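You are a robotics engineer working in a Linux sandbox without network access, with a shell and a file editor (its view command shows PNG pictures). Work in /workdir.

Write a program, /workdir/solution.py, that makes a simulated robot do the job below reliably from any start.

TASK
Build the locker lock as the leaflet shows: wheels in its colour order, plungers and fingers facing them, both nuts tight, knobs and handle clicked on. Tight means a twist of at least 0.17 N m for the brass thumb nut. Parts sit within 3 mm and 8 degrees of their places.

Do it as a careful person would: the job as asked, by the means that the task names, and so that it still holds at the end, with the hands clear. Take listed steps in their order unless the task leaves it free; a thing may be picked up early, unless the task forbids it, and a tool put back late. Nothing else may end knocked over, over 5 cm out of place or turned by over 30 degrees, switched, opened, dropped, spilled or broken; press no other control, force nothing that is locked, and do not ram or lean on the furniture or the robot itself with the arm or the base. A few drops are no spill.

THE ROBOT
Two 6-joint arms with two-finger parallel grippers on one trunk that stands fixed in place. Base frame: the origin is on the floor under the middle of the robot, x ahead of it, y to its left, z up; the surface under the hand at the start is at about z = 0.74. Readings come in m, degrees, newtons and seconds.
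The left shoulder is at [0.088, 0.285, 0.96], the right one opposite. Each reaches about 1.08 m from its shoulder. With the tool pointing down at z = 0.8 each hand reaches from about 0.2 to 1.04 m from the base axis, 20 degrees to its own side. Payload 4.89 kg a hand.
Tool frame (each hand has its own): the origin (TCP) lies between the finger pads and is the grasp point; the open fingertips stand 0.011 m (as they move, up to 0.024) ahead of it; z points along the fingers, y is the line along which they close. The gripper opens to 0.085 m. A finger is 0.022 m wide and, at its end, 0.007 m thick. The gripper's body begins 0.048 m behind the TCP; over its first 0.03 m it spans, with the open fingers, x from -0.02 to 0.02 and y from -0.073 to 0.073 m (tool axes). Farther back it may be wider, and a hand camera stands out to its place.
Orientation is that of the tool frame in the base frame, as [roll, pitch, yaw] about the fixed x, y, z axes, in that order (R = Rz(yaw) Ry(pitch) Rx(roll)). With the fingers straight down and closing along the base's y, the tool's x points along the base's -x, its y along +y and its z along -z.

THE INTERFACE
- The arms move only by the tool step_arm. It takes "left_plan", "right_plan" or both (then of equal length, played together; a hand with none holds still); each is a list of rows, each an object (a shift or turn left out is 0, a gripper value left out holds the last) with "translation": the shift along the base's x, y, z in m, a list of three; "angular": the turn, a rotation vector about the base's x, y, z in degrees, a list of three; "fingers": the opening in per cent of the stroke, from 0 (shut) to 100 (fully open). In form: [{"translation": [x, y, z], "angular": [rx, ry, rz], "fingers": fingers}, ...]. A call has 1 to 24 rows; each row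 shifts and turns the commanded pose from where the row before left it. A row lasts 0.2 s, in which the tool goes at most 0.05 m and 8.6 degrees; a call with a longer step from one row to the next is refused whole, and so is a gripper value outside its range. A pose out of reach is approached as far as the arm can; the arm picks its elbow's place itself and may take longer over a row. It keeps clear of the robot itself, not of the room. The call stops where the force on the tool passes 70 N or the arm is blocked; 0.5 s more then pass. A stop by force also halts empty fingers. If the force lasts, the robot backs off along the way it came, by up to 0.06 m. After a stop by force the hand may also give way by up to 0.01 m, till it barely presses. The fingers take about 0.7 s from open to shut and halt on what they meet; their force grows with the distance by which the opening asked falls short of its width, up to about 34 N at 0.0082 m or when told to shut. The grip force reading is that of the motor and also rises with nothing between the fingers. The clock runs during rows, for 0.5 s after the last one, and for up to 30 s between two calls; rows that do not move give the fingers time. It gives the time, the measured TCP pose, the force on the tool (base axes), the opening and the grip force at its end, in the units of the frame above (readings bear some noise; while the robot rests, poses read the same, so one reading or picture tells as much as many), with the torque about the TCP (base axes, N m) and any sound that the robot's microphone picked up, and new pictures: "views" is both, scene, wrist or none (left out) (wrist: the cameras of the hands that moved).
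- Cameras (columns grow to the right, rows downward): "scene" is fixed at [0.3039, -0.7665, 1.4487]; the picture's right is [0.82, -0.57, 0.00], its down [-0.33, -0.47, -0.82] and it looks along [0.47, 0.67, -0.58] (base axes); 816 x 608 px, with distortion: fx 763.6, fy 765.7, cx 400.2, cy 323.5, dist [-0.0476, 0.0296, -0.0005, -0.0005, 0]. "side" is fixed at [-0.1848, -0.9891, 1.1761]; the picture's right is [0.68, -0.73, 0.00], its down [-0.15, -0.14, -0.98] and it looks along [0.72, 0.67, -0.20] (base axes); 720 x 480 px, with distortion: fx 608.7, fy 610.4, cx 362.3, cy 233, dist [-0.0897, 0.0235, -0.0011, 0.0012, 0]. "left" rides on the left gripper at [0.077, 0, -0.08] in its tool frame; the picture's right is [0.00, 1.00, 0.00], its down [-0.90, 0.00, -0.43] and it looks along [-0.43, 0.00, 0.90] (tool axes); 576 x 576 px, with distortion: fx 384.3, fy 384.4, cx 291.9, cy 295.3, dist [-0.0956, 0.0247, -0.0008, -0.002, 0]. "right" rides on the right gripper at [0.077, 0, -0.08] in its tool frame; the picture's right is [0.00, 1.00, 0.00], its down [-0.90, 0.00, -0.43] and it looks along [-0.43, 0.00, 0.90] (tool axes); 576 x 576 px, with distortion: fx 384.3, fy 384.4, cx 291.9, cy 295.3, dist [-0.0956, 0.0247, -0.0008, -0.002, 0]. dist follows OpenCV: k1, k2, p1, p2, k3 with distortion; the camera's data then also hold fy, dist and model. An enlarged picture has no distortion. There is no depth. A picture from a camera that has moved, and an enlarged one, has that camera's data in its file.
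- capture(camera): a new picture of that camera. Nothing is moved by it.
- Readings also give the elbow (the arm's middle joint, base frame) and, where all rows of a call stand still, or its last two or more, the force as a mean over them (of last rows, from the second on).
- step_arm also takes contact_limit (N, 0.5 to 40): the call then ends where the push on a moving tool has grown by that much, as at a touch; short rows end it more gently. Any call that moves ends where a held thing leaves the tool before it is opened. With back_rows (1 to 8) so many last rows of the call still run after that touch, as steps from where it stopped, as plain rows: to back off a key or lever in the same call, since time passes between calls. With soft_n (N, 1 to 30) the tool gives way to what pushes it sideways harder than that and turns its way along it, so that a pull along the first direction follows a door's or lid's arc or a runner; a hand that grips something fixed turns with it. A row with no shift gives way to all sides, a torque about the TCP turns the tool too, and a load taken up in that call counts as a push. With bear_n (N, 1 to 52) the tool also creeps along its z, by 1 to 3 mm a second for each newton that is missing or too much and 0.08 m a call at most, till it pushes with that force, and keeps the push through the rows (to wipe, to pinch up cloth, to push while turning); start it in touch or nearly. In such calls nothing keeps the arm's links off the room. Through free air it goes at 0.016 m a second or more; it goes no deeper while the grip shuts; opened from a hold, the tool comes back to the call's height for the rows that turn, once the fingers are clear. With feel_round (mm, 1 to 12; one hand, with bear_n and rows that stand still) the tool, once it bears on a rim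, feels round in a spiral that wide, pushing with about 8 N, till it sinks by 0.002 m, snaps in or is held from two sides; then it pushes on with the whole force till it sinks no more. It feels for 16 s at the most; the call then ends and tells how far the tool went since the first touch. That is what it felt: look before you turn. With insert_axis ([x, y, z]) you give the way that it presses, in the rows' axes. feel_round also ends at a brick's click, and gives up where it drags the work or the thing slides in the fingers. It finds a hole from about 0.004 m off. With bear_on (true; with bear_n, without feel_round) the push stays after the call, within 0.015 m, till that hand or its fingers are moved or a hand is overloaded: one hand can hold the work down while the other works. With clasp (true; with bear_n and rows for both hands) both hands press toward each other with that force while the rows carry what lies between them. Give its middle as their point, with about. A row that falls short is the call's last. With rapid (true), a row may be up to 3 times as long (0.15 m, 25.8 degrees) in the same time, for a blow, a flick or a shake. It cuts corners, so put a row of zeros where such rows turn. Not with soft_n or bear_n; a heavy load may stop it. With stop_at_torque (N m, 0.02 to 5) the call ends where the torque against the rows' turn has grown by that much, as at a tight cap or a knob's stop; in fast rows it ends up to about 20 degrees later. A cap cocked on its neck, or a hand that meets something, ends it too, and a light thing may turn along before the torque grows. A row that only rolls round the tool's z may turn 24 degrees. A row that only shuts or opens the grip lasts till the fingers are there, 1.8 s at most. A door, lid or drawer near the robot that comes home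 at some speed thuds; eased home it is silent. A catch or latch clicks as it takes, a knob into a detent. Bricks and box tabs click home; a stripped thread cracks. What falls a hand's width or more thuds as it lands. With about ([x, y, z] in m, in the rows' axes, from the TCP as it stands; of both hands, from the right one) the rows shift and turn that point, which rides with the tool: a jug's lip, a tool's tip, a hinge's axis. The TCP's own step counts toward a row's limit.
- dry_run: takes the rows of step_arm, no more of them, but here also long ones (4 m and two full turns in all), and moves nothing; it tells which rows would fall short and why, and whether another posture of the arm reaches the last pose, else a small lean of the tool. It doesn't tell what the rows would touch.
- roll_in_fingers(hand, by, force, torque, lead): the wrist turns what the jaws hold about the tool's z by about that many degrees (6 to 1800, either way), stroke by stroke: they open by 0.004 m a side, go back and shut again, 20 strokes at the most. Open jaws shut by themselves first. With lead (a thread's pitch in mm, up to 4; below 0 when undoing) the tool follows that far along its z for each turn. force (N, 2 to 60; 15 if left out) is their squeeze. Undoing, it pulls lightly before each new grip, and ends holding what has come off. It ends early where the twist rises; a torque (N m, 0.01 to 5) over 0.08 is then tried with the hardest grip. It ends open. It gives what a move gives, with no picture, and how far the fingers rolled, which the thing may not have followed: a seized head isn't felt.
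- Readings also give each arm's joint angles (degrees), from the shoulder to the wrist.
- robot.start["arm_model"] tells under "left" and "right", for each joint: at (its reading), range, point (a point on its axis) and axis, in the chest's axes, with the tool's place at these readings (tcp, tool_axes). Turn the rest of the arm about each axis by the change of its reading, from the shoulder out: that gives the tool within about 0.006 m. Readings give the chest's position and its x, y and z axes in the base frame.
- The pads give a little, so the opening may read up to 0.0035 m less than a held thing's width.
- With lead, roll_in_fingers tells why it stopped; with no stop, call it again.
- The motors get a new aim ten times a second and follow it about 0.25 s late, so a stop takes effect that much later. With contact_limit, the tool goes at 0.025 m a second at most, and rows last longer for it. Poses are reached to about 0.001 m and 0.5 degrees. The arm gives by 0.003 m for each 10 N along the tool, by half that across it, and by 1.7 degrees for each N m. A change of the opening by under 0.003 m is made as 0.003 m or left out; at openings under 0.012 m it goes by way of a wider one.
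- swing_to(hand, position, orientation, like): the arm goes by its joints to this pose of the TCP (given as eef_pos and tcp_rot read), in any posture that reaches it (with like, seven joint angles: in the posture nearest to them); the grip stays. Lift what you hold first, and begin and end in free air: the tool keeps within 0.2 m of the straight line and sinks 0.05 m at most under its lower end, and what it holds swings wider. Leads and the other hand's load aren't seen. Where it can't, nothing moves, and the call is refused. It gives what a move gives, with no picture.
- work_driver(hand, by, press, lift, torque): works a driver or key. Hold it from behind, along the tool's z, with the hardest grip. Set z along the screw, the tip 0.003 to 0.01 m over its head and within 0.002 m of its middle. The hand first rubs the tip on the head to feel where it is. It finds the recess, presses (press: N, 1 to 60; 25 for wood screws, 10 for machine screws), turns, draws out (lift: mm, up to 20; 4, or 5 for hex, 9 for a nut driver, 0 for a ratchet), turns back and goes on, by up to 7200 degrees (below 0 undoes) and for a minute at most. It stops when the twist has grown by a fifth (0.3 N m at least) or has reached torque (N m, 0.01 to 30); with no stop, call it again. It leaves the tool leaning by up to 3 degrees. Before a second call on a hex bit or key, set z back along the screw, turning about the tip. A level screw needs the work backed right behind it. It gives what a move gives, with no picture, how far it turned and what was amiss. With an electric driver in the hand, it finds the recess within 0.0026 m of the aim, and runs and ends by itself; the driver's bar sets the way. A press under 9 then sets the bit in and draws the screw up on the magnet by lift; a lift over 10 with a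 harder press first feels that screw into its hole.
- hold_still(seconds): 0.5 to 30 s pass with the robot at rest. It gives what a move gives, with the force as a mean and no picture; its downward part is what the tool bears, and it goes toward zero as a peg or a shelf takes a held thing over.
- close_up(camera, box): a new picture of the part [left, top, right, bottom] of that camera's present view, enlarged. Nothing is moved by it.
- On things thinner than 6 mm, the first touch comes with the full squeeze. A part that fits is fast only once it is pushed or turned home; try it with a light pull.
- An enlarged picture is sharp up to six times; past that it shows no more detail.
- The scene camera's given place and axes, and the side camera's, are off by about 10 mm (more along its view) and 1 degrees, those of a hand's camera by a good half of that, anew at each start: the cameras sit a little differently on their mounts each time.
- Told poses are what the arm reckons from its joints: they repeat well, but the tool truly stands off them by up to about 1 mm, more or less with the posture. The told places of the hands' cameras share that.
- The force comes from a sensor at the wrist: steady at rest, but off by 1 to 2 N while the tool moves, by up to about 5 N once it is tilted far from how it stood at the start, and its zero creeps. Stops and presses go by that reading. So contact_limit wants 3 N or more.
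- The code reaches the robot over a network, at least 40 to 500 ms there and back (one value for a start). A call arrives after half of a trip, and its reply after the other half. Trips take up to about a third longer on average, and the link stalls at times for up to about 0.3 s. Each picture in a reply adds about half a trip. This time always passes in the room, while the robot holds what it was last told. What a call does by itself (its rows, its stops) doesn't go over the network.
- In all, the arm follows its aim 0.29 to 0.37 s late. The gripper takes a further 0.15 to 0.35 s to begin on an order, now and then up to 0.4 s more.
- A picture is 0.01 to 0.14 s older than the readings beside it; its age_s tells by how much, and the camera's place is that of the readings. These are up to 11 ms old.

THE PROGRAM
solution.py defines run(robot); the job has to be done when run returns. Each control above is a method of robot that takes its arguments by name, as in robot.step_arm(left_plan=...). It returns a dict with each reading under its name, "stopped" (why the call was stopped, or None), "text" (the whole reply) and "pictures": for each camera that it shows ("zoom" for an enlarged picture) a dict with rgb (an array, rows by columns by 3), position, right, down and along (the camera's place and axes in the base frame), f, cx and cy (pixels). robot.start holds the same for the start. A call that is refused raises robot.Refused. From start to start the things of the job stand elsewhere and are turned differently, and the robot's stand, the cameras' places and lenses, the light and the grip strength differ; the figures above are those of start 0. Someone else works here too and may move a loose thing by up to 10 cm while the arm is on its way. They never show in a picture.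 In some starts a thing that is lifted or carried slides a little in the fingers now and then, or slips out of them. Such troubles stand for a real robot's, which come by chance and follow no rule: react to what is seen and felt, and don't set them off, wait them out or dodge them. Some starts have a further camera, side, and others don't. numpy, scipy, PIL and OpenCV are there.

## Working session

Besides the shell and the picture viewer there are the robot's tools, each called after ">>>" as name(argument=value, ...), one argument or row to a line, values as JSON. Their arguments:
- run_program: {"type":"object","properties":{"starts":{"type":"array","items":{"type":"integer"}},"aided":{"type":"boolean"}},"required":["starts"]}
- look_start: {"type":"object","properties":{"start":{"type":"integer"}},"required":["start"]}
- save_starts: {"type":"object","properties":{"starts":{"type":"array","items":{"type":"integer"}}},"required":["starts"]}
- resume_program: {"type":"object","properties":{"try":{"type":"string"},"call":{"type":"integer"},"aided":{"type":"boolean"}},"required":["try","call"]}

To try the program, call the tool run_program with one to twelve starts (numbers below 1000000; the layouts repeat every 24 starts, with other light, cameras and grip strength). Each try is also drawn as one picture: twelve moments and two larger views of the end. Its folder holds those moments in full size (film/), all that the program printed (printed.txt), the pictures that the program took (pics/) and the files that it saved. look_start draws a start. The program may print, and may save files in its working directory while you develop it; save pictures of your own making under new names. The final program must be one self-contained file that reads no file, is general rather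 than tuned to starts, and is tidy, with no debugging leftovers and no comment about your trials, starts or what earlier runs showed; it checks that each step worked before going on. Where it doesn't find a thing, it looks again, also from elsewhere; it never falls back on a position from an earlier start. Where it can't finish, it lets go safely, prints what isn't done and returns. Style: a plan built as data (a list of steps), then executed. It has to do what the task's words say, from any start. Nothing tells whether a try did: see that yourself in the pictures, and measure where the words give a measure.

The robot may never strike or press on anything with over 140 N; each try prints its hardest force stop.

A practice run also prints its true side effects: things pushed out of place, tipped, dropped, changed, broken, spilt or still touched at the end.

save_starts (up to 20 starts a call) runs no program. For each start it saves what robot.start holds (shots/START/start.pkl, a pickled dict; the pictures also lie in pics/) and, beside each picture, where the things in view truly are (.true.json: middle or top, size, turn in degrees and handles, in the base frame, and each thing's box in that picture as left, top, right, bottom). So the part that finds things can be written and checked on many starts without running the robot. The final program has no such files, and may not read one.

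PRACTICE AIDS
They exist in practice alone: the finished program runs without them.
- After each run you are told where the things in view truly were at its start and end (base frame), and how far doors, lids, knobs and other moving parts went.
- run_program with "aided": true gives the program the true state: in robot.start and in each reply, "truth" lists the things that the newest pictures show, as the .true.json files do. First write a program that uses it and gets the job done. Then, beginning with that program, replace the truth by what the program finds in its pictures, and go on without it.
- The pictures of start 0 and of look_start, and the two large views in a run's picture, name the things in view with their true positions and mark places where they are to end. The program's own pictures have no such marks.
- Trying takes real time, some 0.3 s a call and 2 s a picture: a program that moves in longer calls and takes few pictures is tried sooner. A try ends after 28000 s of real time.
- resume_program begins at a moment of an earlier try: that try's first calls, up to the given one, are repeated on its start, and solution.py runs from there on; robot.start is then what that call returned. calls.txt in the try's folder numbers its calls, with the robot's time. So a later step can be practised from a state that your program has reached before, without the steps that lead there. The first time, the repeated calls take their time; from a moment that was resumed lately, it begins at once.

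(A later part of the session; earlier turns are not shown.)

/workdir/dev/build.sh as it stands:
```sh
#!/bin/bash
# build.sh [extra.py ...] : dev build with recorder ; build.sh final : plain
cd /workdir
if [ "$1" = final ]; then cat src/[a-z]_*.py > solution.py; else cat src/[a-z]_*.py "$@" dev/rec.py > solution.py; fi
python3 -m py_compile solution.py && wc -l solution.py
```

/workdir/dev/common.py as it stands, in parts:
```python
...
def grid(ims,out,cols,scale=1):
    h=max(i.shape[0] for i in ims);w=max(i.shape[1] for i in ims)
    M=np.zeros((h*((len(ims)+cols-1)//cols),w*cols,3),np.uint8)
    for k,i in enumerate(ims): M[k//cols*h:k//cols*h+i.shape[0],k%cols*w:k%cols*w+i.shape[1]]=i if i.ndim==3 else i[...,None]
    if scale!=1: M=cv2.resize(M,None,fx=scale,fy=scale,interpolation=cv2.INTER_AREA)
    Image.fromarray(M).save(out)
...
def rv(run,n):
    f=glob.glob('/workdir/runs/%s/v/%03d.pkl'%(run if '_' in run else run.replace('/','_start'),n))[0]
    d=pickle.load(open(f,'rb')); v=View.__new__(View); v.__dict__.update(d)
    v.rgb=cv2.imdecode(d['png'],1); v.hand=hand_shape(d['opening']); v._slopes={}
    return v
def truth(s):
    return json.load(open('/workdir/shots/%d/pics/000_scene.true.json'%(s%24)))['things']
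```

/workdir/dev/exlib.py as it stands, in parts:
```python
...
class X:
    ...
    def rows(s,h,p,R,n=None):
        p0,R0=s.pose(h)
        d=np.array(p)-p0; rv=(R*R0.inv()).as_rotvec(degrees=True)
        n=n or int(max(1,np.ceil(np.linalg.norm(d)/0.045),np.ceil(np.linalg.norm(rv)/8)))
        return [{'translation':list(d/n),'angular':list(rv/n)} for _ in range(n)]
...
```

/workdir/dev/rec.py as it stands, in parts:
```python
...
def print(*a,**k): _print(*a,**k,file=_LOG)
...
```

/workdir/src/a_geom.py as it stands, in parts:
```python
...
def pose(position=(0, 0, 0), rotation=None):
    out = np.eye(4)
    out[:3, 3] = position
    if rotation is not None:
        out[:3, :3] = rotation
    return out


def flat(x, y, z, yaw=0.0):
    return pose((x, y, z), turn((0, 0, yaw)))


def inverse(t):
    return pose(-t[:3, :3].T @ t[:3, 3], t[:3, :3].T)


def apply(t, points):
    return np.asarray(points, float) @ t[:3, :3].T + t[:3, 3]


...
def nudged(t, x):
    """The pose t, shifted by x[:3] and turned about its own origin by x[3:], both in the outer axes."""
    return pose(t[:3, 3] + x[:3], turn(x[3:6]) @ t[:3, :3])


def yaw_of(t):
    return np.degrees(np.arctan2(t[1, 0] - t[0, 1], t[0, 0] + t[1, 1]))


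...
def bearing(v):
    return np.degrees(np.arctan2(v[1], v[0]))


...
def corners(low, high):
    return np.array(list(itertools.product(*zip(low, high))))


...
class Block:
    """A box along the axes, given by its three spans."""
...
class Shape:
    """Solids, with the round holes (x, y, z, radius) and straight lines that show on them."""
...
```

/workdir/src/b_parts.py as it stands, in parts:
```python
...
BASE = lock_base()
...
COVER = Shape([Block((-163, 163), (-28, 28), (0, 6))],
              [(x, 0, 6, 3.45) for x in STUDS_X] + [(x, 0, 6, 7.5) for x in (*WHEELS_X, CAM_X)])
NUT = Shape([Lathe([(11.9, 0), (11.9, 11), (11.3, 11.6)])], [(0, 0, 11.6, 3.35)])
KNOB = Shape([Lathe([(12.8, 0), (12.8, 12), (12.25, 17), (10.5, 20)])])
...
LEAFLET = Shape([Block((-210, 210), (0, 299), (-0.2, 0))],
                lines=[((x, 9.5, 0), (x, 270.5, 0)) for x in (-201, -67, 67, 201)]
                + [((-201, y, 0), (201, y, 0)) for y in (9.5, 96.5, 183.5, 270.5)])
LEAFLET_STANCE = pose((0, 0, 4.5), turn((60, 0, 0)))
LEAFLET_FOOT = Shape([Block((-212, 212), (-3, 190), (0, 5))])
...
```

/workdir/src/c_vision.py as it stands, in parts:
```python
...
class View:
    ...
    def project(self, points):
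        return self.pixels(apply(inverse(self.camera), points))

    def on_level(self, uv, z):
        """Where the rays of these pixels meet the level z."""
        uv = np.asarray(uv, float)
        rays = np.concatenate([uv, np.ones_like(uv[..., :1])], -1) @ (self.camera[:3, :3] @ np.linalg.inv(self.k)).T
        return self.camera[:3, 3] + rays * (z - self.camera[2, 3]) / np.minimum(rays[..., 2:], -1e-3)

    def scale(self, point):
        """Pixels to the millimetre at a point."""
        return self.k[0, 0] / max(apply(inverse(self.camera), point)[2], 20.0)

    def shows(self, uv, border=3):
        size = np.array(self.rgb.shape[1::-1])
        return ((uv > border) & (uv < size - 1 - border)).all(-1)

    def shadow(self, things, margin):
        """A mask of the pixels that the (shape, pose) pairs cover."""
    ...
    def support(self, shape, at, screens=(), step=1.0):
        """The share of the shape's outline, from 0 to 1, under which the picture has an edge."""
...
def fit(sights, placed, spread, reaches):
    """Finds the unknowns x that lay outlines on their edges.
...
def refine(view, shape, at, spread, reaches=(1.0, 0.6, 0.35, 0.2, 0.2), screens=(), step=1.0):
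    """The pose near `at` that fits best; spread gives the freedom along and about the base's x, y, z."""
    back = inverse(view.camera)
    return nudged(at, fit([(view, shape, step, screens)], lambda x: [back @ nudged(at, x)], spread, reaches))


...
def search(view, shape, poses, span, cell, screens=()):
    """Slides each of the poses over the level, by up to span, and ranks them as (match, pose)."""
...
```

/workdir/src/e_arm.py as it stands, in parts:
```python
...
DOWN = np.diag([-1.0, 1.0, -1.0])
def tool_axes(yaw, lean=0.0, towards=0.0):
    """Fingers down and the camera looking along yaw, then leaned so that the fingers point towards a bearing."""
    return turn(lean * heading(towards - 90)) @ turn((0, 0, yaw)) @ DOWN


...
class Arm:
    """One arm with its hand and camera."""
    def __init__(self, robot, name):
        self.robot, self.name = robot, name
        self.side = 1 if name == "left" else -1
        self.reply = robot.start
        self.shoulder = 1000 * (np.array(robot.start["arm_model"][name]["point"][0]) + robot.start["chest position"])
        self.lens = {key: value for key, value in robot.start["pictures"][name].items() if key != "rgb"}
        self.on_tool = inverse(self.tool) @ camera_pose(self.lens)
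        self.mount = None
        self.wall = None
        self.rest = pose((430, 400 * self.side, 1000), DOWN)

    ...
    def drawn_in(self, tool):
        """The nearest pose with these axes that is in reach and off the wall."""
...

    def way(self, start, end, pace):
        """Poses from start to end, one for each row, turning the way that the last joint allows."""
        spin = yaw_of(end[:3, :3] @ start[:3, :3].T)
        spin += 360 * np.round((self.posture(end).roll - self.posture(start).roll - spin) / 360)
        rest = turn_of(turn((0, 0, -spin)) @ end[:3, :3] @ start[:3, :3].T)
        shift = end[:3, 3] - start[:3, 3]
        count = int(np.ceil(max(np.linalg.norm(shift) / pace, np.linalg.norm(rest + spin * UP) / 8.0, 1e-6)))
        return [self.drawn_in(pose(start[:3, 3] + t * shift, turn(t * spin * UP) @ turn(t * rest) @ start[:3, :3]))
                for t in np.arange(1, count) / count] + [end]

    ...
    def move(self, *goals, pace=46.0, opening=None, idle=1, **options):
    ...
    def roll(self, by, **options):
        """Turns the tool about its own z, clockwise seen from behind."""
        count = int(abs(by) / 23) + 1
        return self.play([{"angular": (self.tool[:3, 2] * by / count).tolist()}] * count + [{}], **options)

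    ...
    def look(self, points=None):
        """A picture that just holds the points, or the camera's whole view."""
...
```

View /workdir/tmp/m1.png

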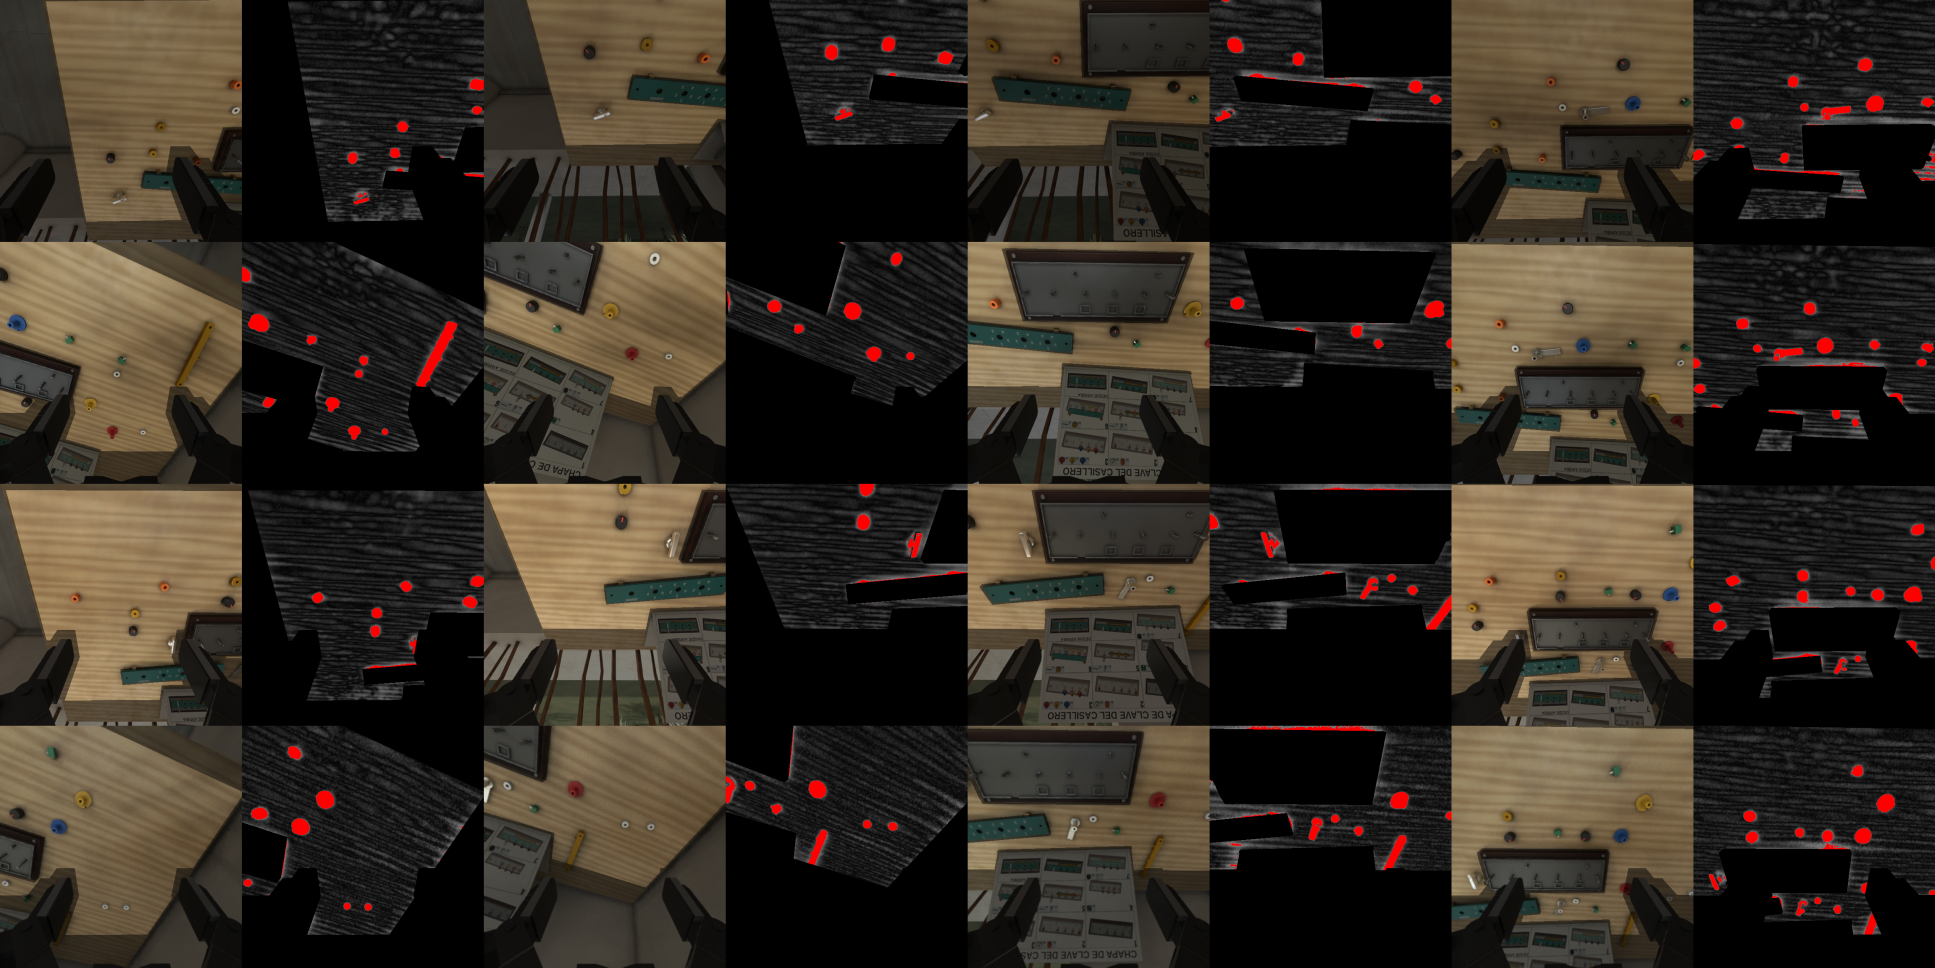

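```bash
cd /workdir && python3 - <<'EOF'
p='src/e_arm.py'; s=open(p).read()
s=s.replace("self.rest = pose((430, 400 * self.side, 1000), DOWN)","self.rest = pose((370, 310 * self.side, 1000), DOWN)")
s=s.replace('''    def way(self''','''    def eye_at(self, position, axes):
        """The tool pose that brings the camera to a position, as nearly as the arm can."""
        return self.drawn_in(pose(position - axes @ self.on_tool[:3, 3], axes))

    def way(self''')
open(p,'w').write(s)
p='src/b_parts.py'; s=open(p).read()
s=s.replace('''NUT = Shape''','''STICKS = Shape([Block((105 * k, 121 * k), (-37, 37), (-14, 0)) for k in (-1, 1)])  # what the loose cover lies on
NUT = Shape''')
open(p,'w').write(s)
EOF
cat > src/d_find.py <<'EOF'


# ---------------------------------------------------------------- telling the parts from the table and from each other

def tones(rgb):
    """Red against green, green against blue, and brightness, all as logarithms."""
    r, g, b = np.moveaxis(np.log(np.asarray(rgb, np.float32) + 6), -1, 0)
    return np.stack([r - g, g - b, g], -1)


def oddness(difference):
    """How far a difference of tones goes beyond what grain and shade do to the wood; over 1 is a thing."""
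    return np.linalg.norm(difference / (0.09, 0.12, 0.8), axis=-1)


def patches(view, free):
    """The pixels (u, v) of each patch, within the mask, that does not look like the table round it."""
    if free.sum() < 500:
        return []
    seen = tones(cv2.GaussianBlur(view.rgb, (0, 0), 1.0))
    seen[~free] = np.median(seen[free], axis=0)
    ground = ndimage.median_filter(cv2.resize(seen, (48, 48), interpolation=cv2.INTER_AREA), (11, 11, 1))
    odd = oddness(seen - cv2.resize(ground, free.shape[::-1])) > 1
    labels, count = ndimage.label(ndimage.binary_opening(ndimage.binary_closing(odd & free, iterations=2), iterations=2))
    return [np.argwhere(labels == n + 1)[:, ::-1] for n in range(count)]
EOF
cat > dev/x2.py <<'EOF'

def run(robot):
    L,R=Arm(robot,'left'),Arm(robot,'right')
    L.move(L.rest)
    R.move(R.eye_at((640,20,1110),DOWN))
    first=R.look()
    B=search(first,BASE,[flat(850,30,740,y) for y in np.arange(-120,-59,2.)],200,4.0)[0][1]
    leaf=None;C=None;out={}
    for a,o in ((R,L),(L,R)):
        if a is L:
            o.move(o.rest)
            a.move(a.eye_at(apply(B,(-30,-210,350)),DOWN),idle=2); first=a.look()
        vs=[first]
        b=bearing(B[:3,3]-a.shoulder)
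        ax=tool_axes(b+120,12,b)
        a.move(a.drawn_in(pose(apply(B,(-40*a.side,0,22))-110*ax[:,2],ax)),idle=2);vs.append(a.look())
        for k in range(2): a.roll(120);vs.append(a.look())
        def placed(x): return [inverse(v.told@nudged(np.eye(4),x[:6]))@nudged(B,x[6:]) for v in vs]
        x=fit([(v,BASE,1.5,()) for v in vs],placed,[5,5,5,1,1,1,20,20,0,0,0,5],(8,8,6,6,4,4,3,3,2,2,1.5,1.5,1,1,.7,.7,.5,.5))
        print(x,[round(v.support(BASE,v.camera@p),2) for v,p in zip(vs,placed(x))])
        a.mount=nudged(np.eye(4),x[:6]);B=nudged(B,x[6:]);print(B[:3,3],yaw_of(B))
        out[a.name]=B
        L.wall=B@flat(-600,0,0,90)
        k=-a.side
        for c,yaw,lean in (((110*k,-80,360),0,15),((125*k,-255,360),0,0),((370*k,-260,360),-10*k,0),((370*k,-80,360),-10*k,15)):
            a.move(a.eye_at(apply(B,c),tool_axes(yaw,lean,0)))
            v=a.look()
            if leaf is None:
                T=B@flat(0,225,0)@LEAFLET_STANCE
                for span,turns in ((170,8),(40,6),(20,4)):
                    T=search(v,LEAFLET,[nudged(T,np.array([0,0,0,0,0,q])) for q in range(-turns,turns+1,2)],span,3.0)[0][1]
                leaf=refine(v,LEAFLET,T,[20,20,0,0,0,5],(6,4,4,3,2,2,1.5,1,1),step=2)
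                C=search(v,COVER,[flat(950,-150,754,y) for y in np.arange(-120,-59,2.)],200,3.0)[0][1]
                C=refine(v,COVER,C,[5,5,0,0,0,3],(3,2,1,1))
                print('leaf',leaf[:3,3],v.support(LEAFLET,leaf),'cover',C[:3,3],v.support(COVER,C))
                out['leaf']=leaf;out['cover']=C
            TAB=Shape([Block((-592,592),(-342,330),(-1,0))])
            free=(v.shadow([(TAB,B)],0)>0)&(v.shadow([(v.hand,v.tool),(BASE,B),(COVER,C),(STICKS,C),(LEAFLET,leaf),(LEAFLET_FOOT,leaf@inverse(LEAFLET_STANCE))],3)==0)
            for uv in patches(v,free):
                P=v.on_level(uv,750);m=P.mean(0)
                if not v.shows(uv).all() or np.linalg.norm(m[:2]-v.camera[:2,3])>400 or len(uv)/v.scale(m)**2<100: continue
                z=a.look(corners(P.min(0)-(15,15,10),P.max(0)+(15,15,15)))
                out[z.number]=(v.number,uv)
    _pk.dump(out,open('out.pkl','wb'))
EOF
dev/build.sh dev/x2.py
```

```text
714 solution.py
```

>>> run_program(
  starts=[1,2,3,4,5,13,14,18],
  aided=true,
)

```text
start 1: the program ran to its end; ended at 62 s after 88 calls; force stops 0; side effects: none; picture: runs/007_start1/film.png
truly, at the start (base frame, m): white collar middle [0.679, 0.37, 0.744], turned 116.0 degrees; red code wheel middle [0.873, 0.439, 0.755], turned 135.0 degrees; green click spring middle [0.949, 0.121, 0.749], turned 95.0 degrees; white collar middle [0.734, 0.17, 0.744], turned -53.0 degrees; yellow code wheel middle [0.843, 0.318, 0.755], turned -159.0 degrees; green click spring middle [0.947, 0.227, 0.749], turned 42.0 degrees; white collar middle [0.707, 0.131, 0.744], turned -88.0 degrees; blue code wheel middle [0.682, 0.284, 0.755], turned 10.0 degrees; green click spring middle [0.768, 0.357, 0.749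], turned 51.0 degrees; brass fence bar middle [0.992, 0.318, 0.747], turned 174.0 degrees; steel latch cam middle [0.867, -0.236, 0.76], turned 135.0 degrees; orange spacer middle [0.906, -0.165, 0.75], turned 53.0 degrees; orange spacer middle [0.648, -0.262, 0.75], turned 99.0 degrees; teal lock cover middle [0.995, -0.139, 0.757], turned -89.0 degrees; black number knob middle [0.716, 0.034, 0.75], turned -15.0 degrees; black number knob middle [0.932, -0.43, 0.75], turned -158.0 degrees
truly, at the end (base frame, m): white collar middle [0.679, 0.37, 0.744], turned 116.0 degrees; red code wheel middle [0.873, 0.439, 0.755], turned 135.0 degrees; green click spring middle [0.949, 0.121, 0.749], turned 95.0 degrees; white collar middle [0.734, 0.17, 0.744], turned -53.0 degrees; yellow code wheel middle [0.843, 0.318, 0.755], turned -159.0 degrees; green click spring middle [0.947, 0.227, 0.749], turned 42.0 degrees; white collar middle [0.707, 0.131, 0.744], turned -88.0 degrees; blue code wheel middle [0.682, 0.284, 0.755], turned 10.0 degrees; green click spring middle [0.768, 0.357, 0.749], turned 51.0 degrees; brass fence bar middle [0.992, 0.318, 0.747], turned 174.0 degrees; steel latch cam middle [0.867, -0.236, 0.76], turned 135.0 degrees; orange spacer middle [0.906, -0.165, 0.75], turned 53.0 degrees; orange spacer middle [0.648, -0.262, 0.75], turned 99.0 degrees; teal lock cover middle [0.995, -0.139, 0.757], turned -89.0 degrees; black number knob middle [0.716, 0.034, 0.75], turned -15.0 degrees; black number knob middle [0.932, -0.43, 0.75], turned -158.0 degrees

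start 2: the program ran to its end; ended at 84 s after 82 calls; force stops 0; side effects: none; picture: runs/007_start2/film.png
truly, at the start (base frame, m): white collar middle [0.994, 0.059, 0.744], turned 23.0 degrees; red code wheel middle [0.751, 0.295, 0.755], turned -84.0 degrees; green click spring middle [0.942, 0.426, 0.749], turned 79.0 degrees; white collar middle [1.058, 0.127, 0.744], turned 67.0 degrees; yellow code wheel middle [0.854, 0.518, 0.755], turned -18.0 degrees; green click spring middle [0.889, 0.294, 0.749], turned -60.0 degrees; white collar middle [0.869, 0.251, 0.744], turned -174.0 degrees; blue code wheel middle [1.052, 0.355, 0.755], turned 93.0 degrees; green click spring middle [0.66, 0.077, 0.749], turned -33.0 degrees; brass fence bar middle [0.953, 0.206, 0.747], turned -87.0 degrees; steel latch cam middle [0.699, -0.053, 0.76], turned 89.0 degrees; orange spacer middle [0.706, -0.432, 0.75], turned -151.0 degrees; orange spacer middle [0.844, -0.402, 0.75], turned 133.0 degrees; teal lock cover middle [0.989, -0.2, 0.757], turned -86.0 degrees; black number knob middle [0.751, -0.155, 0.75], turned -51.0 degrees; black number knob middle [0.582, -0.245, 0.75], turned 114.0 degrees
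truly, at the end (base frame, m): white collar middle [0.994, 0.059, 0.744], turned 23.0 degrees; red code wheel middle [0.751, 0.295, 0.755], turned -84.0 degrees; green click spring middle [0.942, 0.426, 0.749], turned 79.0 degrees; white collar middle [1.058, 0.127, 0.744], turned 67.0 degrees; yellow code wheel middle [0.854, 0.518, 0.755], turned -18.0 degrees; green click spring middle [0.889, 0.294, 0.749], turned -60.0 degrees; white collar middle [0.869, 0.251, 0.744], turned -174.0 degrees; blue code wheel middle [1.052, 0.355, 0.755], turned 93.0 degrees; green click spring middle [0.66, 0.077, 0.749], turned -33.0 degrees; brass fence bar middle [0.953, 0.206, 0.747], turned -87.0 degrees; steel latch cam middle [0.699, -0.053, 0.76], turned 89.0 degrees; orange spacer middle [0.706, -0.432, 0.75], turned -151.0 degrees; orange spacer middle [0.844, -0.402, 0.75], turned 133.0 degrees; teal lock cover middle [0.989, -0.2, 0.757], turned -86.0 degrees; black number knob middle [0.751, -0.155, 0.75], turned -51.0 degrees; black number knob middle [0.582, -0.245, 0.75], turned 114.0 degrees

start 3: the program ran to its end; ended at 95 s after 81 calls; force stops 0; side effects: none; picture: runs/007_start3/film.png
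truly, at the start (base frame, m): white collar middle [0.725, -0.04, 0.744], turned -174.0 degrees; red code wheel middle [0.982, 0.466, 0.755], turned 115.0 degrees; green click spring middle [0.711, 0.261, 0.749], turned -39.0 degrees; white collar middle [0.766, 0.406, 0.744], turned -178.0 degrees; yellow code wheel middle [0.892, 0.364, 0.755], turned 39.0 degrees; green click spring middle [0.983, 0.245, 0.749], turned -45.0 degrees; white collar middle [0.948, 0.565, 0.744], turned 125.0 degrees; blue code wheel middle [0.718, 0.138, 0.755], turned -108.0 degrees; green click spring middle [0.717, 0.405, 0.749], turned -122.0 degrees; brass fence bar middle [0.649, 0.579, 0.747], turned 5.0 degrees; steel latch cam middle [0.737, 0.04, 0.76], turned 6.0 degrees; orange spacer middle [0.661, -0.063, 0.75], turned -102.0 degrees; orange spacer middle [0.88, -0.104, 0.75], turned 7.0 degrees; teal lock cover middle [0.966, -0.096, 0.757], turned -96.0 degrees; black number knob middle [0.626, 0.099, 0.75], turned 143.0 degrees; black number knob middle [0.95, 0.181, 0.75], turned 96.0 degrees
truly, at the end (base frame, m): white collar middle [0.725, -0.04, 0.744], turned -174.0 degrees; red code wheel middle [0.982, 0.466, 0.755], turned 115.0 degrees; green click spring middle [0.711, 0.261, 0.749], turned -39.0 degrees; white collar middle [0.766, 0.406, 0.744], turned -178.0 degrees; yellow code wheel middle [0.892, 0.364, 0.755], turned 39.0 degrees; green click spring middle [0.983, 0.245, 0.749], turned -45.0 degrees; blue code wheel middle [0.718, 0.138, 0.755], turned -108.0 degrees; green click spring middle [0.717, 0.405, 0.749], turned -122.0 degrees; brass fence bar middle [0.649, 0.579, 0.747], turned 5.0 degrees; steel latch cam middle [0.737, 0.04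, 0.76], turned 6.0 degrees; orange spacer middle [0.661, -0.063, 0.75], turned -102.0 degrees; orange spacer middle [0.88, -0.104, 0.75], turned 7.0 degrees; teal lock cover middle [0.966, -0.096, 0.757], turned -96.0 degrees; black number knob middle [0.626, 0.099, 0.75], turned 143.0 degrees; black number knob middle [0.95, 0.181, 0.75], turned 96.0 degrees; black number knob middle [0.868, -0.356, 0.75], turned 127.0 degrees

start 4: the program ran to its end; ended at 72 s after 78 calls; force stops 0; side effects: none; picture: runs/007_start4/film.png
truly, at the start (base frame, m): white collar middle [0.757, 0.37, 0.744], turned -34.0 degrees; red code wheel middle [1.001, 0.007, 0.755], turned 175.0 degrees; green click spring middle [0.958, 0.287, 0.749], turned -50.0 degrees; white collar middle [0.7, 0.112, 0.744], turned -158.0 degrees; yellow code wheel middle [1.037, 0.477, 0.755], turned -93.0 degrees; green click spring middle [0.905, 0.35, 0.749], turned 20.0 degrees; white collar middle [0.853, 0.491, 0.744], turned 128.0 degrees; blue code wheel middle [0.704, -0.023, 0.755], turned 59.0 degrees; green click spring middle [0.846, 0.278, 0.749], turned 55.0 degrees; brass fence bar middle [1.008, 0.25, 0.747], turned -90.0 degrees; steel latch cam middle [0.591, -0.199, 0.76], turned 106.0 degrees; orange spacer middle [0.645, 0.013, 0.75], turned -28.0 degrees; orange spacer middle [0.701, -0.146, 0.75], turned -13.0 degrees; teal lock cover middle [0.963, -0.215, 0.757], turned -95.0 degrees; black number knob middle [0.776, -0.294, 0.75], turned 82.0 degrees; black number knob middle [0.827, -0.204, 0.75], turned -168.0 degrees
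truly, at the end (base frame, m): white collar middle [0.757, 0.37, 0.744], turned -34.0 degrees; red code wheel middle [1.001, 0.007, 0.755], turned 175.0 degrees; green click spring middle [0.958, 0.287, 0.749], turned -50.0 degrees; white collar middle [0.7, 0.112, 0.744], turned -158.0 degrees; yellow code wheel middle [1.037, 0.477, 0.755], turned -93.0 degrees; green click spring middle [0.905, 0.35, 0.749], turned 20.0 degrees; white collar middle [0.853, 0.491, 0.744], turned 128.0 degrees; blue code wheel middle [0.704, -0.023, 0.755], turned 59.0 degrees; green click spring middle [0.846, 0.278, 0.749], turned 55.0 degrees; brass fence bar middle [1.008, 0.25, 0.747], turned -90.0 degrees; steel latch cam middle [0.591, -0.199, 0.76], turned 106.0 degrees; orange spacer middle [0.645, 0.013, 0.75], turned -28.0 degrees; orange spacer middle [0.701, -0.146, 0.75], turned -13.0 degrees; teal lock cover middle [0.963, -0.215, 0.757], turned -95.0 degrees; black number knob middle [0.776, -0.294, 0.75], turned 82.0 degrees; black number knob middle [0.827, -0.204, 0.75], turned -168.0 degrees

start 5: the program ran to its end; ended at 74 s after 75 calls; force stops 0; side effects: none; picture: runs/007_start5/film.png
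truly, at the start (base frame, m): white collar middle [0.851, 0.341, 0.744], turned -82.0 degrees; red code wheel middle [0.737, 0.247, 0.755], turned 169.0 degrees; green click spring middle [0.682, 0.093, 0.749], turned -55.0 degrees; white collar middle [1.042, 0.39, 0.744], turned 154.0 degrees; yellow code wheel middle [1.026, 0.495, 0.755], turned -79.0 degrees; green click spring middle [1.098, 0.337, 0.749], turned 42.0 degrees; white collar middle [0.819, 0.502, 0.744], turned 113.0 degrees; blue code wheel middle [0.75, 0.41, 0.755], turned -140.0 degrees; green click spring middle [0.736, 0.022, 0.749], turned -4.0 degrees; brass fence bar middle [0.981, 0.105, 0.747], turned -73.0 degrees; steel latch cam middle [0.682, -0.098, 0.76], turned -3.0 degrees; orange spacer middle [0.758, -0.11, 0.75], turned 0.0 degrees; orange spacer middle [0.659, -0.223, 0.75], turned 111.0 degrees; teal lock cover middle [0.984, -0.184, 0.757], turned -84.0 degrees; black number knob middle [0.69, -0.025, 0.75], turned 163.0 degrees; black number knob middle [0.69, -0.3, 0.75], turned -61.0 degrees
truly, at the end (base frame, m): white collar middle [0.851, 0.341, 0.744], turned -82.0 degrees; red code wheel middle [0.737, 0.247, 0.755], turned 169.0 degrees; green click spring middle [0.682, 0.093, 0.749], turned -55.0 degrees; white collar middle [1.042, 0.39, 0.744], turned 154.0 degrees; yellow code wheel middle [1.026, 0.495, 0.755], turned -79.0 degrees; green click spring middle [1.098, 0.337, 0.749], turned 42.0 degrees; white collar middle [0.819, 0.502, 0.744], turned 113.0 degrees; blue code wheel middle [0.75, 0.41, 0.755], turned -140.0 degrees; green click spring middle [0.736, 0.022, 0.749], turned -4.0 degrees; brass fence bar middle [0.981, 0.105, 0.747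], turned -73.0 degrees; steel latch cam middle [0.682, -0.098, 0.76], turned -3.0 degrees; orange spacer middle [0.758, -0.11, 0.75], turned 0.0 degrees; orange spacer middle [0.659, -0.223, 0.75], turned 111.0 degrees; teal lock cover middle [0.984, -0.184, 0.757], turned -84.0 degrees; black number knob middle [0.69, -0.025, 0.75], turned 163.0 degrees; black number knob middle [0.69, -0.3, 0.75], turned -61.0 degrees

start 13: the program ran to its end; ended at 63 s after 77 calls; force stops 0; side effects: none; picture: runs/007_start13/film.png
truly, at the start (base frame, m): white collar middle [0.874, 0.221, 0.744], turned 167.0 degrees; red code wheel middle [0.94, 0.218, 0.755], turned 101.0 degrees; green click spring middle [0.974, 0.159, 0.749], turned -143.0 degrees; white collar middle [0.703, 0.098, 0.744], turned -178.0 degrees; yellow code wheel middle [0.735, 0.424, 0.755], turned 131.0 degrees; green click spring middle [0.926, 0.446, 0.749], turned -97.0 degrees; white collar middle [0.935, 0.353, 0.744], turned 17.0 degrees; blue code wheel middle [0.709, 0.155, 0.755], turned 58.0 degrees; green click spring middle [0.968, 0.46, 0.749], turned 101.0 degrees; brass fence bar middle [1.021, 0.37, 0.747], turned -99.0 degrees; steel latch cam middle [0.633, -0.02, 0.76], turned -95.0 degrees; orange spacer middle [0.742, -0.116, 0.75], turned 24.0 degrees; orange spacer middle [0.765, -0.281, 0.75], turned 118.0 degrees; teal lock cover middle [0.976, -0.197, 0.757], turned -89.0 degrees; black number knob middle [1.094, -0.273, 0.75], turned 81.0 degrees; black number knob middle [0.562, -0.219, 0.75], turned -22.0 degrees
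truly, at the end (base frame, m): white collar middle [0.874, 0.221, 0.744], turned 167.0 degrees; red code wheel middle [0.94, 0.218, 0.755], turned 101.0 degrees; green click spring middle [0.974, 0.159, 0.749], turned -143.0 degrees; white collar middle [0.703, 0.098, 0.744], turned -178.0 degrees; yellow code wheel middle [0.735, 0.424, 0.755], turned 131.0 degrees; green click spring middle [0.926, 0.446, 0.749], turned -97.0 degrees; white collar middle [0.935, 0.353, 0.744], turned 17.0 degrees; blue code wheel middle [0.709, 0.155, 0.755], turned 58.0 degrees; green click spring middle [0.968, 0.46, 0.749], turned 101.0 degrees; brass fence bar middle [1.021, 0.37, 0.747], turned -99.0 degrees; steel latch cam middle [0.633, -0.02, 0.76], turned -95.0 degrees; orange spacer middle [0.742, -0.116, 0.75], turned 24.0 degrees; orange spacer middle [0.765, -0.281, 0.75], turned 118.0 degrees; teal lock cover middle [0.976, -0.197, 0.757], turned -89.0 degrees; black number knob middle [1.094, -0.273, 0.75], turned 81.0 degrees; black number knob middle [0.562, -0.219, 0.75], turned -22.0 degrees

start 14: the program ran to its end; ended at 62 s after 73 calls; force stops 0; side effects: none; picture: runs/007_start14/film.png
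truly, at the start (base frame, m): white collar middle [0.591, 0.323, 0.744], turned -53.0 degrees; red code wheel middle [0.692, 0.16, 0.755], turned 180.0 degrees; green click spring middle [0.967, 0.125, 0.749], turned -99.0 degrees; white collar middle [0.642, -0.012, 0.744], turned 141.0 degrees; yellow code wheel middle [0.875, 0.453, 0.755], turned -87.0 degrees; green click spring middle [0.715, 0.112, 0.749], turned -157.0 degrees; white collar middle [0.751, 0.5, 0.744], turned -131.0 degrees; blue code wheel middle [0.766, 0.407, 0.755], turned 29.0 degrees; green click spring middle [1.011, 0.096, 0.749], turned -65.0 degrees; brass fence bar middle [0.948, 0.312, 0.747], turned 75.0 degrees; steel latch cam middle [0.619, -0.343, 0.76], turned 74.0 degrees; orange spacer middle [0.692, -0.455, 0.75], turned -97.0 degrees; orange spacer middle [0.754, -0.296, 0.75], turned -26.0 degrees; teal lock cover middle [0.986, -0.18, 0.757], turned -87.0 degrees; black number knob middle [0.732, -0.21, 0.75], turned -58.0 degrees; black number knob middle [0.7, -0.021, 0.75], turned -141.0 degrees
truly, at the end (base frame, m): white collar middle [0.591, 0.323, 0.744], turned -53.0 degrees; red code wheel middle [0.692, 0.16, 0.755], turned 180.0 degrees; green click spring middle [0.967, 0.125, 0.749], turned -99.0 degrees; white collar middle [0.642, -0.012, 0.744], turned 141.0 degrees; yellow code wheel middle [0.875, 0.453, 0.755], turned -87.0 degrees; green click spring middle [0.715, 0.112, 0.749], turned -157.0 degrees; white collar middle [0.751, 0.5, 0.744], turned -131.0 degrees; blue code wheel middle [0.766, 0.407, 0.755], turned 29.0 degrees; green click spring middle [1.011, 0.096, 0.749], turned -65.0 degrees; brass fence bar middle [0.948, 0.312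, 0.747], turned 75.0 degrees; steel latch cam middle [0.619, -0.343, 0.76], turned 74.0 degrees; orange spacer middle [0.692, -0.455, 0.75], turned -97.0 degrees; orange spacer middle [0.754, -0.296, 0.75], turned -26.0 degrees; teal lock cover middle [0.986, -0.18, 0.757], turned -87.0 degrees; black number knob middle [0.732, -0.21, 0.75], turned -58.0 degrees; black number knob middle [0.7, -0.021, 0.75], turned -141.0 degrees

start 18: the program ran to its end; ended at 62 s after 83 calls; force stops 0; side effects: none; picture: runs/007_start18/film.png
truly, at the start (base frame, m): white collar middle [0.861, 0.249, 0.744], turned 146.0 degrees; red code wheel middle [0.879, 0.332, 0.755], turned 144.0 degrees; green click spring middle [0.981, 0.097, 0.749], turned 24.0 degrees; white collar middle [0.823, 0.425, 0.744], turned 113.0 degrees; yellow code wheel middle [0.675, 0.061, 0.755], turned -123.0 degrees; green click spring middle [0.645, 0.43, 0.749], turned 160.0 degrees; white collar middle [0.987, 0.422, 0.744], turned -45.0 degrees; blue code wheel middle [0.822, 0.48, 0.755], turned 27.0 degrees; green click spring middle [0.858, 0.386, 0.749], turned -7.0 degrees; brass fence bar middle [1.093, 0.342, 0.747], turned -168.0 degrees; steel latch cam middle [0.673, -0.037, 0.76], turned 12.0 degrees; orange spacer middle [0.695, -0.434, 0.75], turned -57.0 degrees; orange spacer middle [0.87, -0.239, 0.75], turned 83.0 degrees; teal lock cover middle [0.968, -0.15, 0.757], turned -100.0 degrees; black number knob middle [1.075, -0.249, 0.75], turned -76.0 degrees; black number knob middle [0.836, -0.394, 0.75], turned -67.0 degrees
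truly, at the end (base frame, m): white collar middle [0.861, 0.249, 0.744], turned 146.0 degrees; red code wheel middle [0.879, 0.332, 0.755], turned 144.0 degrees; green click spring middle [0.981, 0.097, 0.749], turned 24.0 degrees; white collar middle [0.823, 0.425, 0.744], turned 113.0 degrees; yellow code wheel middle [0.675, 0.061, 0.755], turned -123.0 degrees; green click spring middle [0.645, 0.43, 0.749], turned 160.0 degrees; white collar middle [0.987, 0.422, 0.744], turned -45.0 degrees; blue code wheel middle [0.822, 0.48, 0.755], turned 27.0 degrees; green click spring middle [0.858, 0.386, 0.749], turned -7.0 degrees; brass fence bar middle [1.093, 0.342, 0.747], turned -168.0 degrees; steel latch cam middle [0.673, -0.037, 0.76], turned 12.0 degrees; orange spacer middle [0.695, -0.434, 0.75], turned -57.0 degrees; orange spacer middle [0.87, -0.239, 0.75], turned 83.0 degrees; teal lock cover middle [0.968, -0.15, 0.757], turned -100.0 degrees; black number knob middle [1.075, -0.249, 0.75], turned -76.0 degrees; black number knob middle [0.836, -0.394, 0.75], turned -67.0 degrees
```

```bash
cd /workdir; for s in 1 2 3 4 5 13 14 18; do grep -v -e '^#' -e '   view' runs/007_start$s/log.txt; done; cd dev; cat > d7.py <<'EOF'
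from common import *
ims=[];rows=[]
for s in (1,2,3,4,5,13,14,18):
    o=pickle.load(open('/workdir/runs/007_start%d/out.pkl'%s,'rb'));tr=truth(s);seen=set()
    for n in [k for k in o if isinstance(k,int)]:
        z=rv('007/%d'%s,n);v=rv('007/%d'%s,o[n][0]);P=v.on_level(o[n][1],750);m=P.mean(0)
        d=[np.hypot(*(np.array(t['centre'][:2])*1000-m[:2])) for t in tr]
        name=tr[np.argmin(d)]['name'] if min(d)<22 else '?'
        if min(d)<22: seen.add(np.argmin(d))
        t=tones(cv2.GaussianBlur(z.rgb,(0,0),2)); mask=np.zeros(t.shape[:2],np.uint8)
        cv2.fillConvexPoly(mask,cv2.convexHull(z.project(P).astype(np.int32)),1)
        wood=np.median(t[mask==0],0); odd=(oddness(t-wood)>1)&(mask>0)
        rows.append((name,s,n,np.median((t-wood)[odd],0),wood))
        if s in (2,3,13): ims.append(cv2.putText(cv2.resize(z.rgb,(128,128),interpolation=cv2.INTER_AREA),'%d'%n,(2,12),0,.4,(255,255,255)))
    print(s,'unseen',[tr[i] for i in range(len(tr)) if i not in seen and 'cover' not in tr[i]['name']])
for nm in sorted(set(r[0] for r in rows)):
    a=np.array([r[3] for r in rows if r[0]==nm]);print(nm,len(a),np.nanmedian(a,0),np.nanmin(a,0),np.nanmax(a,0))
a=np.array([r[4] for r in rows]);print('wood',np.median(a,0),a.min(0),a.max(0))
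grid(ims,'/workdir/tmp/m1.png',14)
EOF
python3 d7.py
```

```text
[ -1.04   2.24 -14.76  -0.03   0.13   0.4    4.13   3.21   0.     0.     0.    -0.04] [0.82, 0.83, 0.79, 0.84]
[850.13  29.21 740.  ] -90.0440424415108
leaf [1103.32   -2.56  744.5 ] 0.9658445343747887 cover [ 994.78 -140.28  754.  ] 0.993006782953256
[-2.98  5.99  9.76 -0.55  0.08 -0.07 -0.12  0.39  0.    0.    0.    0.14] [0.84, 0.84, 0.83, 0.82]
[850.01  29.6  740.  ] -89.90163097909866
[-3.58  0.23 -1.31  0.2   0.3  -0.11  0.07 -3.8   0.    0.    0.    0.15] [0.87, 0.86, 0.84, 0.84]
[850.07  30.2  740.  ] -89.85099598892835
leaf [1092.49   29.64  744.5 ] 0.9652554919455328 cover [ 988.8  -200.14  754.  ] 0.9850791216884521
[-2.6   2.33  4.4  -0.06  0.12 -0.11 -0.67  0.08  0.    0.    0.   -0.12] [0.88, 0.83, 0.87, 0.84]
[849.4   30.28 740.  ] -89.9668742257919
[-2.    4.17  2.96  0.45  0.24  0.09  4.    4.14  0.    0.    0.   -0.15] [0.81, 0.86, 0.83, 0.84]
[850.   130.14 740.  ] -90.1547238821692
leaf [1095.28  235.48  744.5 ] 0.65540275019563 cover [965.28 -95.28 754.  ] 0.9880492767694332
[ 2.73 -7.5  23.12 -0.79 -0.71  0.2  -0.73 -0.89  0.    0.    0.   -0.61] [0.83, 0.82, 0.85, 0.85]
[849.27 129.25 740.  ] -90.76059758038615
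[ 0.41  3.87 -0.86  0.34  0.37 -0.21  3.47  1.17  0.    0.    0.    0.04] [0.86, 0.83, 0.84, 0.82]
[849.47  31.17 740.  ] -89.96433559078837
leaf [1062.26   49.64  744.5 ] 0.9142291121476345 cover [ 962.73 -213.69  754.  ] 0.9882167676614334
[-3.22  0.94 -7.9  -0.57  0.18 -0.18  0.33 -0.98  0.    0.    0.   -0.15] [0.82, 0.81, 0.82, 0.8]
[849.79  30.19 740.  ] -90.11435433008549
[-1.15  4.36  4.06 -0.06  0.29  0.27  9.06  1.2   0.    0.    0.   -0.1 ] [0.83, 0.79, 0.74, 0.77]
[851.06  31.2  740.  ] -90.09697899149832
leaf [1086.77   54.08  744.5 ] 0.9032092518497173 cover [ 983.89 -184.72  754.  ] 0.9868273736922109
[-1.04 -3.25  3.44  0.13  0.99  0.48 -0.16 -1.02  0.    0.    0.    0.36] [0.87, 0.8, 0.84, 0.84]
[850.9   30.18 740.  ] -89.73949044724107
[-1.77 -3.16 -8.18 -0.13 -0.52  0.01  0.56 -6.86  0.    0.    0.    0.03] [0.87, 0.84, 0.83, 0.83]
[850.56 -20.86 740.  ] -89.96927107590959
leaf [1062.06   26.95  744.5 ] 0.9433361685927802 cover [ 976.27 -197.58  754.  ] 0.9861139991917949
[-1.25  6.59  7.63 -0.49 -0.13 -0.38 -1.15  0.12  0.    0.    0.    0.07] [0.85, 0.83, 0.85, 0.82]
[849.42 -20.74 740.  ] -89.9015772925594
[-3.7  -1.41  3.37  0.07 -0.34 -0.06 -0.53 -7.34  0.    0.    0.    0.18] [0.88, 0.85, 0.83, 0.85]
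[849.47  30.66 740.  ] -89.8161361184159
leaf [1075.92  -35.18  744.5 ] 0.9530412583159316 cover [ 985.48 -179.77  754.  ] 0.9884156661146248
[ 4.04 -0.19  7.44  0.34  0.39 -0.66  0.44 -0.96  0.    0.    0.   -0.08] [0.87, 0.83, 0.83, 0.84]
[849.91  29.7  740.  ] -89.89767525257919
[ 3.35  3.03 -5.36  0.54 -0.15 -0.1  -0.42  0.57  0.    0.    0.    0.07] [0.85, 0.81, 0.8, 0.82]
[849.58  30.57 740.  ] -89.92501850351186
leaf [1078.69   26.58  744.5 ] 0.9030210239920313 cover [ 967.06 -149.28  754.  ] 0.9821973311060019
[-1.65 -0.51  3.98  0.15  0.26  0.16  0.81 -0.64  0.    0.    0.   -0.24] [0.86, 0.85, 0.82, 0.84]
[850.4   29.93 740.  ] -90.16383853274465
1 unseen []
2 unseen []
3 unseen []
4 unseen []
5 unseen []
13 unseen []
14 unseen []
18 unseen []
? 96 [-0.02 -0.03 -0.19] [-0.18 -0.28 -1.29] [0.2  0.9  0.58]
black number knob 36 [-0.1  -0.22 -0.98] [-0.14 -0.27 -1.27] [-0.04 -0.16 -0.54]
blue code wheel 16 [-0.6  -0.75 -0.51] [-0.64 -0.79 -0.62] [-0.5  -0.71 -0.44]
brass fence bar 16 [ 0.15  0.85 -0.24] [ 0.12  0.76 -0.33] [ 0.24  1.03 -0.11]
green click spring 59 [-0.61  0.06 -0.23] [-0.75 -0.04 -0.77] [-0.38  0.17 -0.09]
orange spacer 34 [ 0.46  0.37 -0.34] [ 0.42  0.27 -0.63] [ 0.52  0.47 -0.23]
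red code wheel 18 [ 0.88 -0.26 -0.99] [ 0.77 -0.28 -1.11] [ 0.97 -0.23 -0.86]
steel latch cam 15 [-0.09 -0.16 -0.14] [-0.13 -0.21 -0.52] [-0.04 -0.1   0.21]
white collar 58 [-0.14 -0.24  0.34] [-0.16 -0.26  0.14] [-0.12 -0.2   0.43]
yellow code wheel 17 [0.09 0.67 0.  ] [ 0.07  0.54 -0.08] [0.1  0.73 0.04]
wood [0.17 0.29 4.84] [0.07 0.08 4.44] [0.27 0.4  5.21]
numpy/_core/fromnumeric.py:3860: RuntimeWarning: Mean of empty slice.
  return _methods._mean(a, axis=axis, dtype=dtype,
numpy/_core/_methods.py:136: RuntimeWarning: invalid value encountered in divide
  ret = um.true_divide(
```

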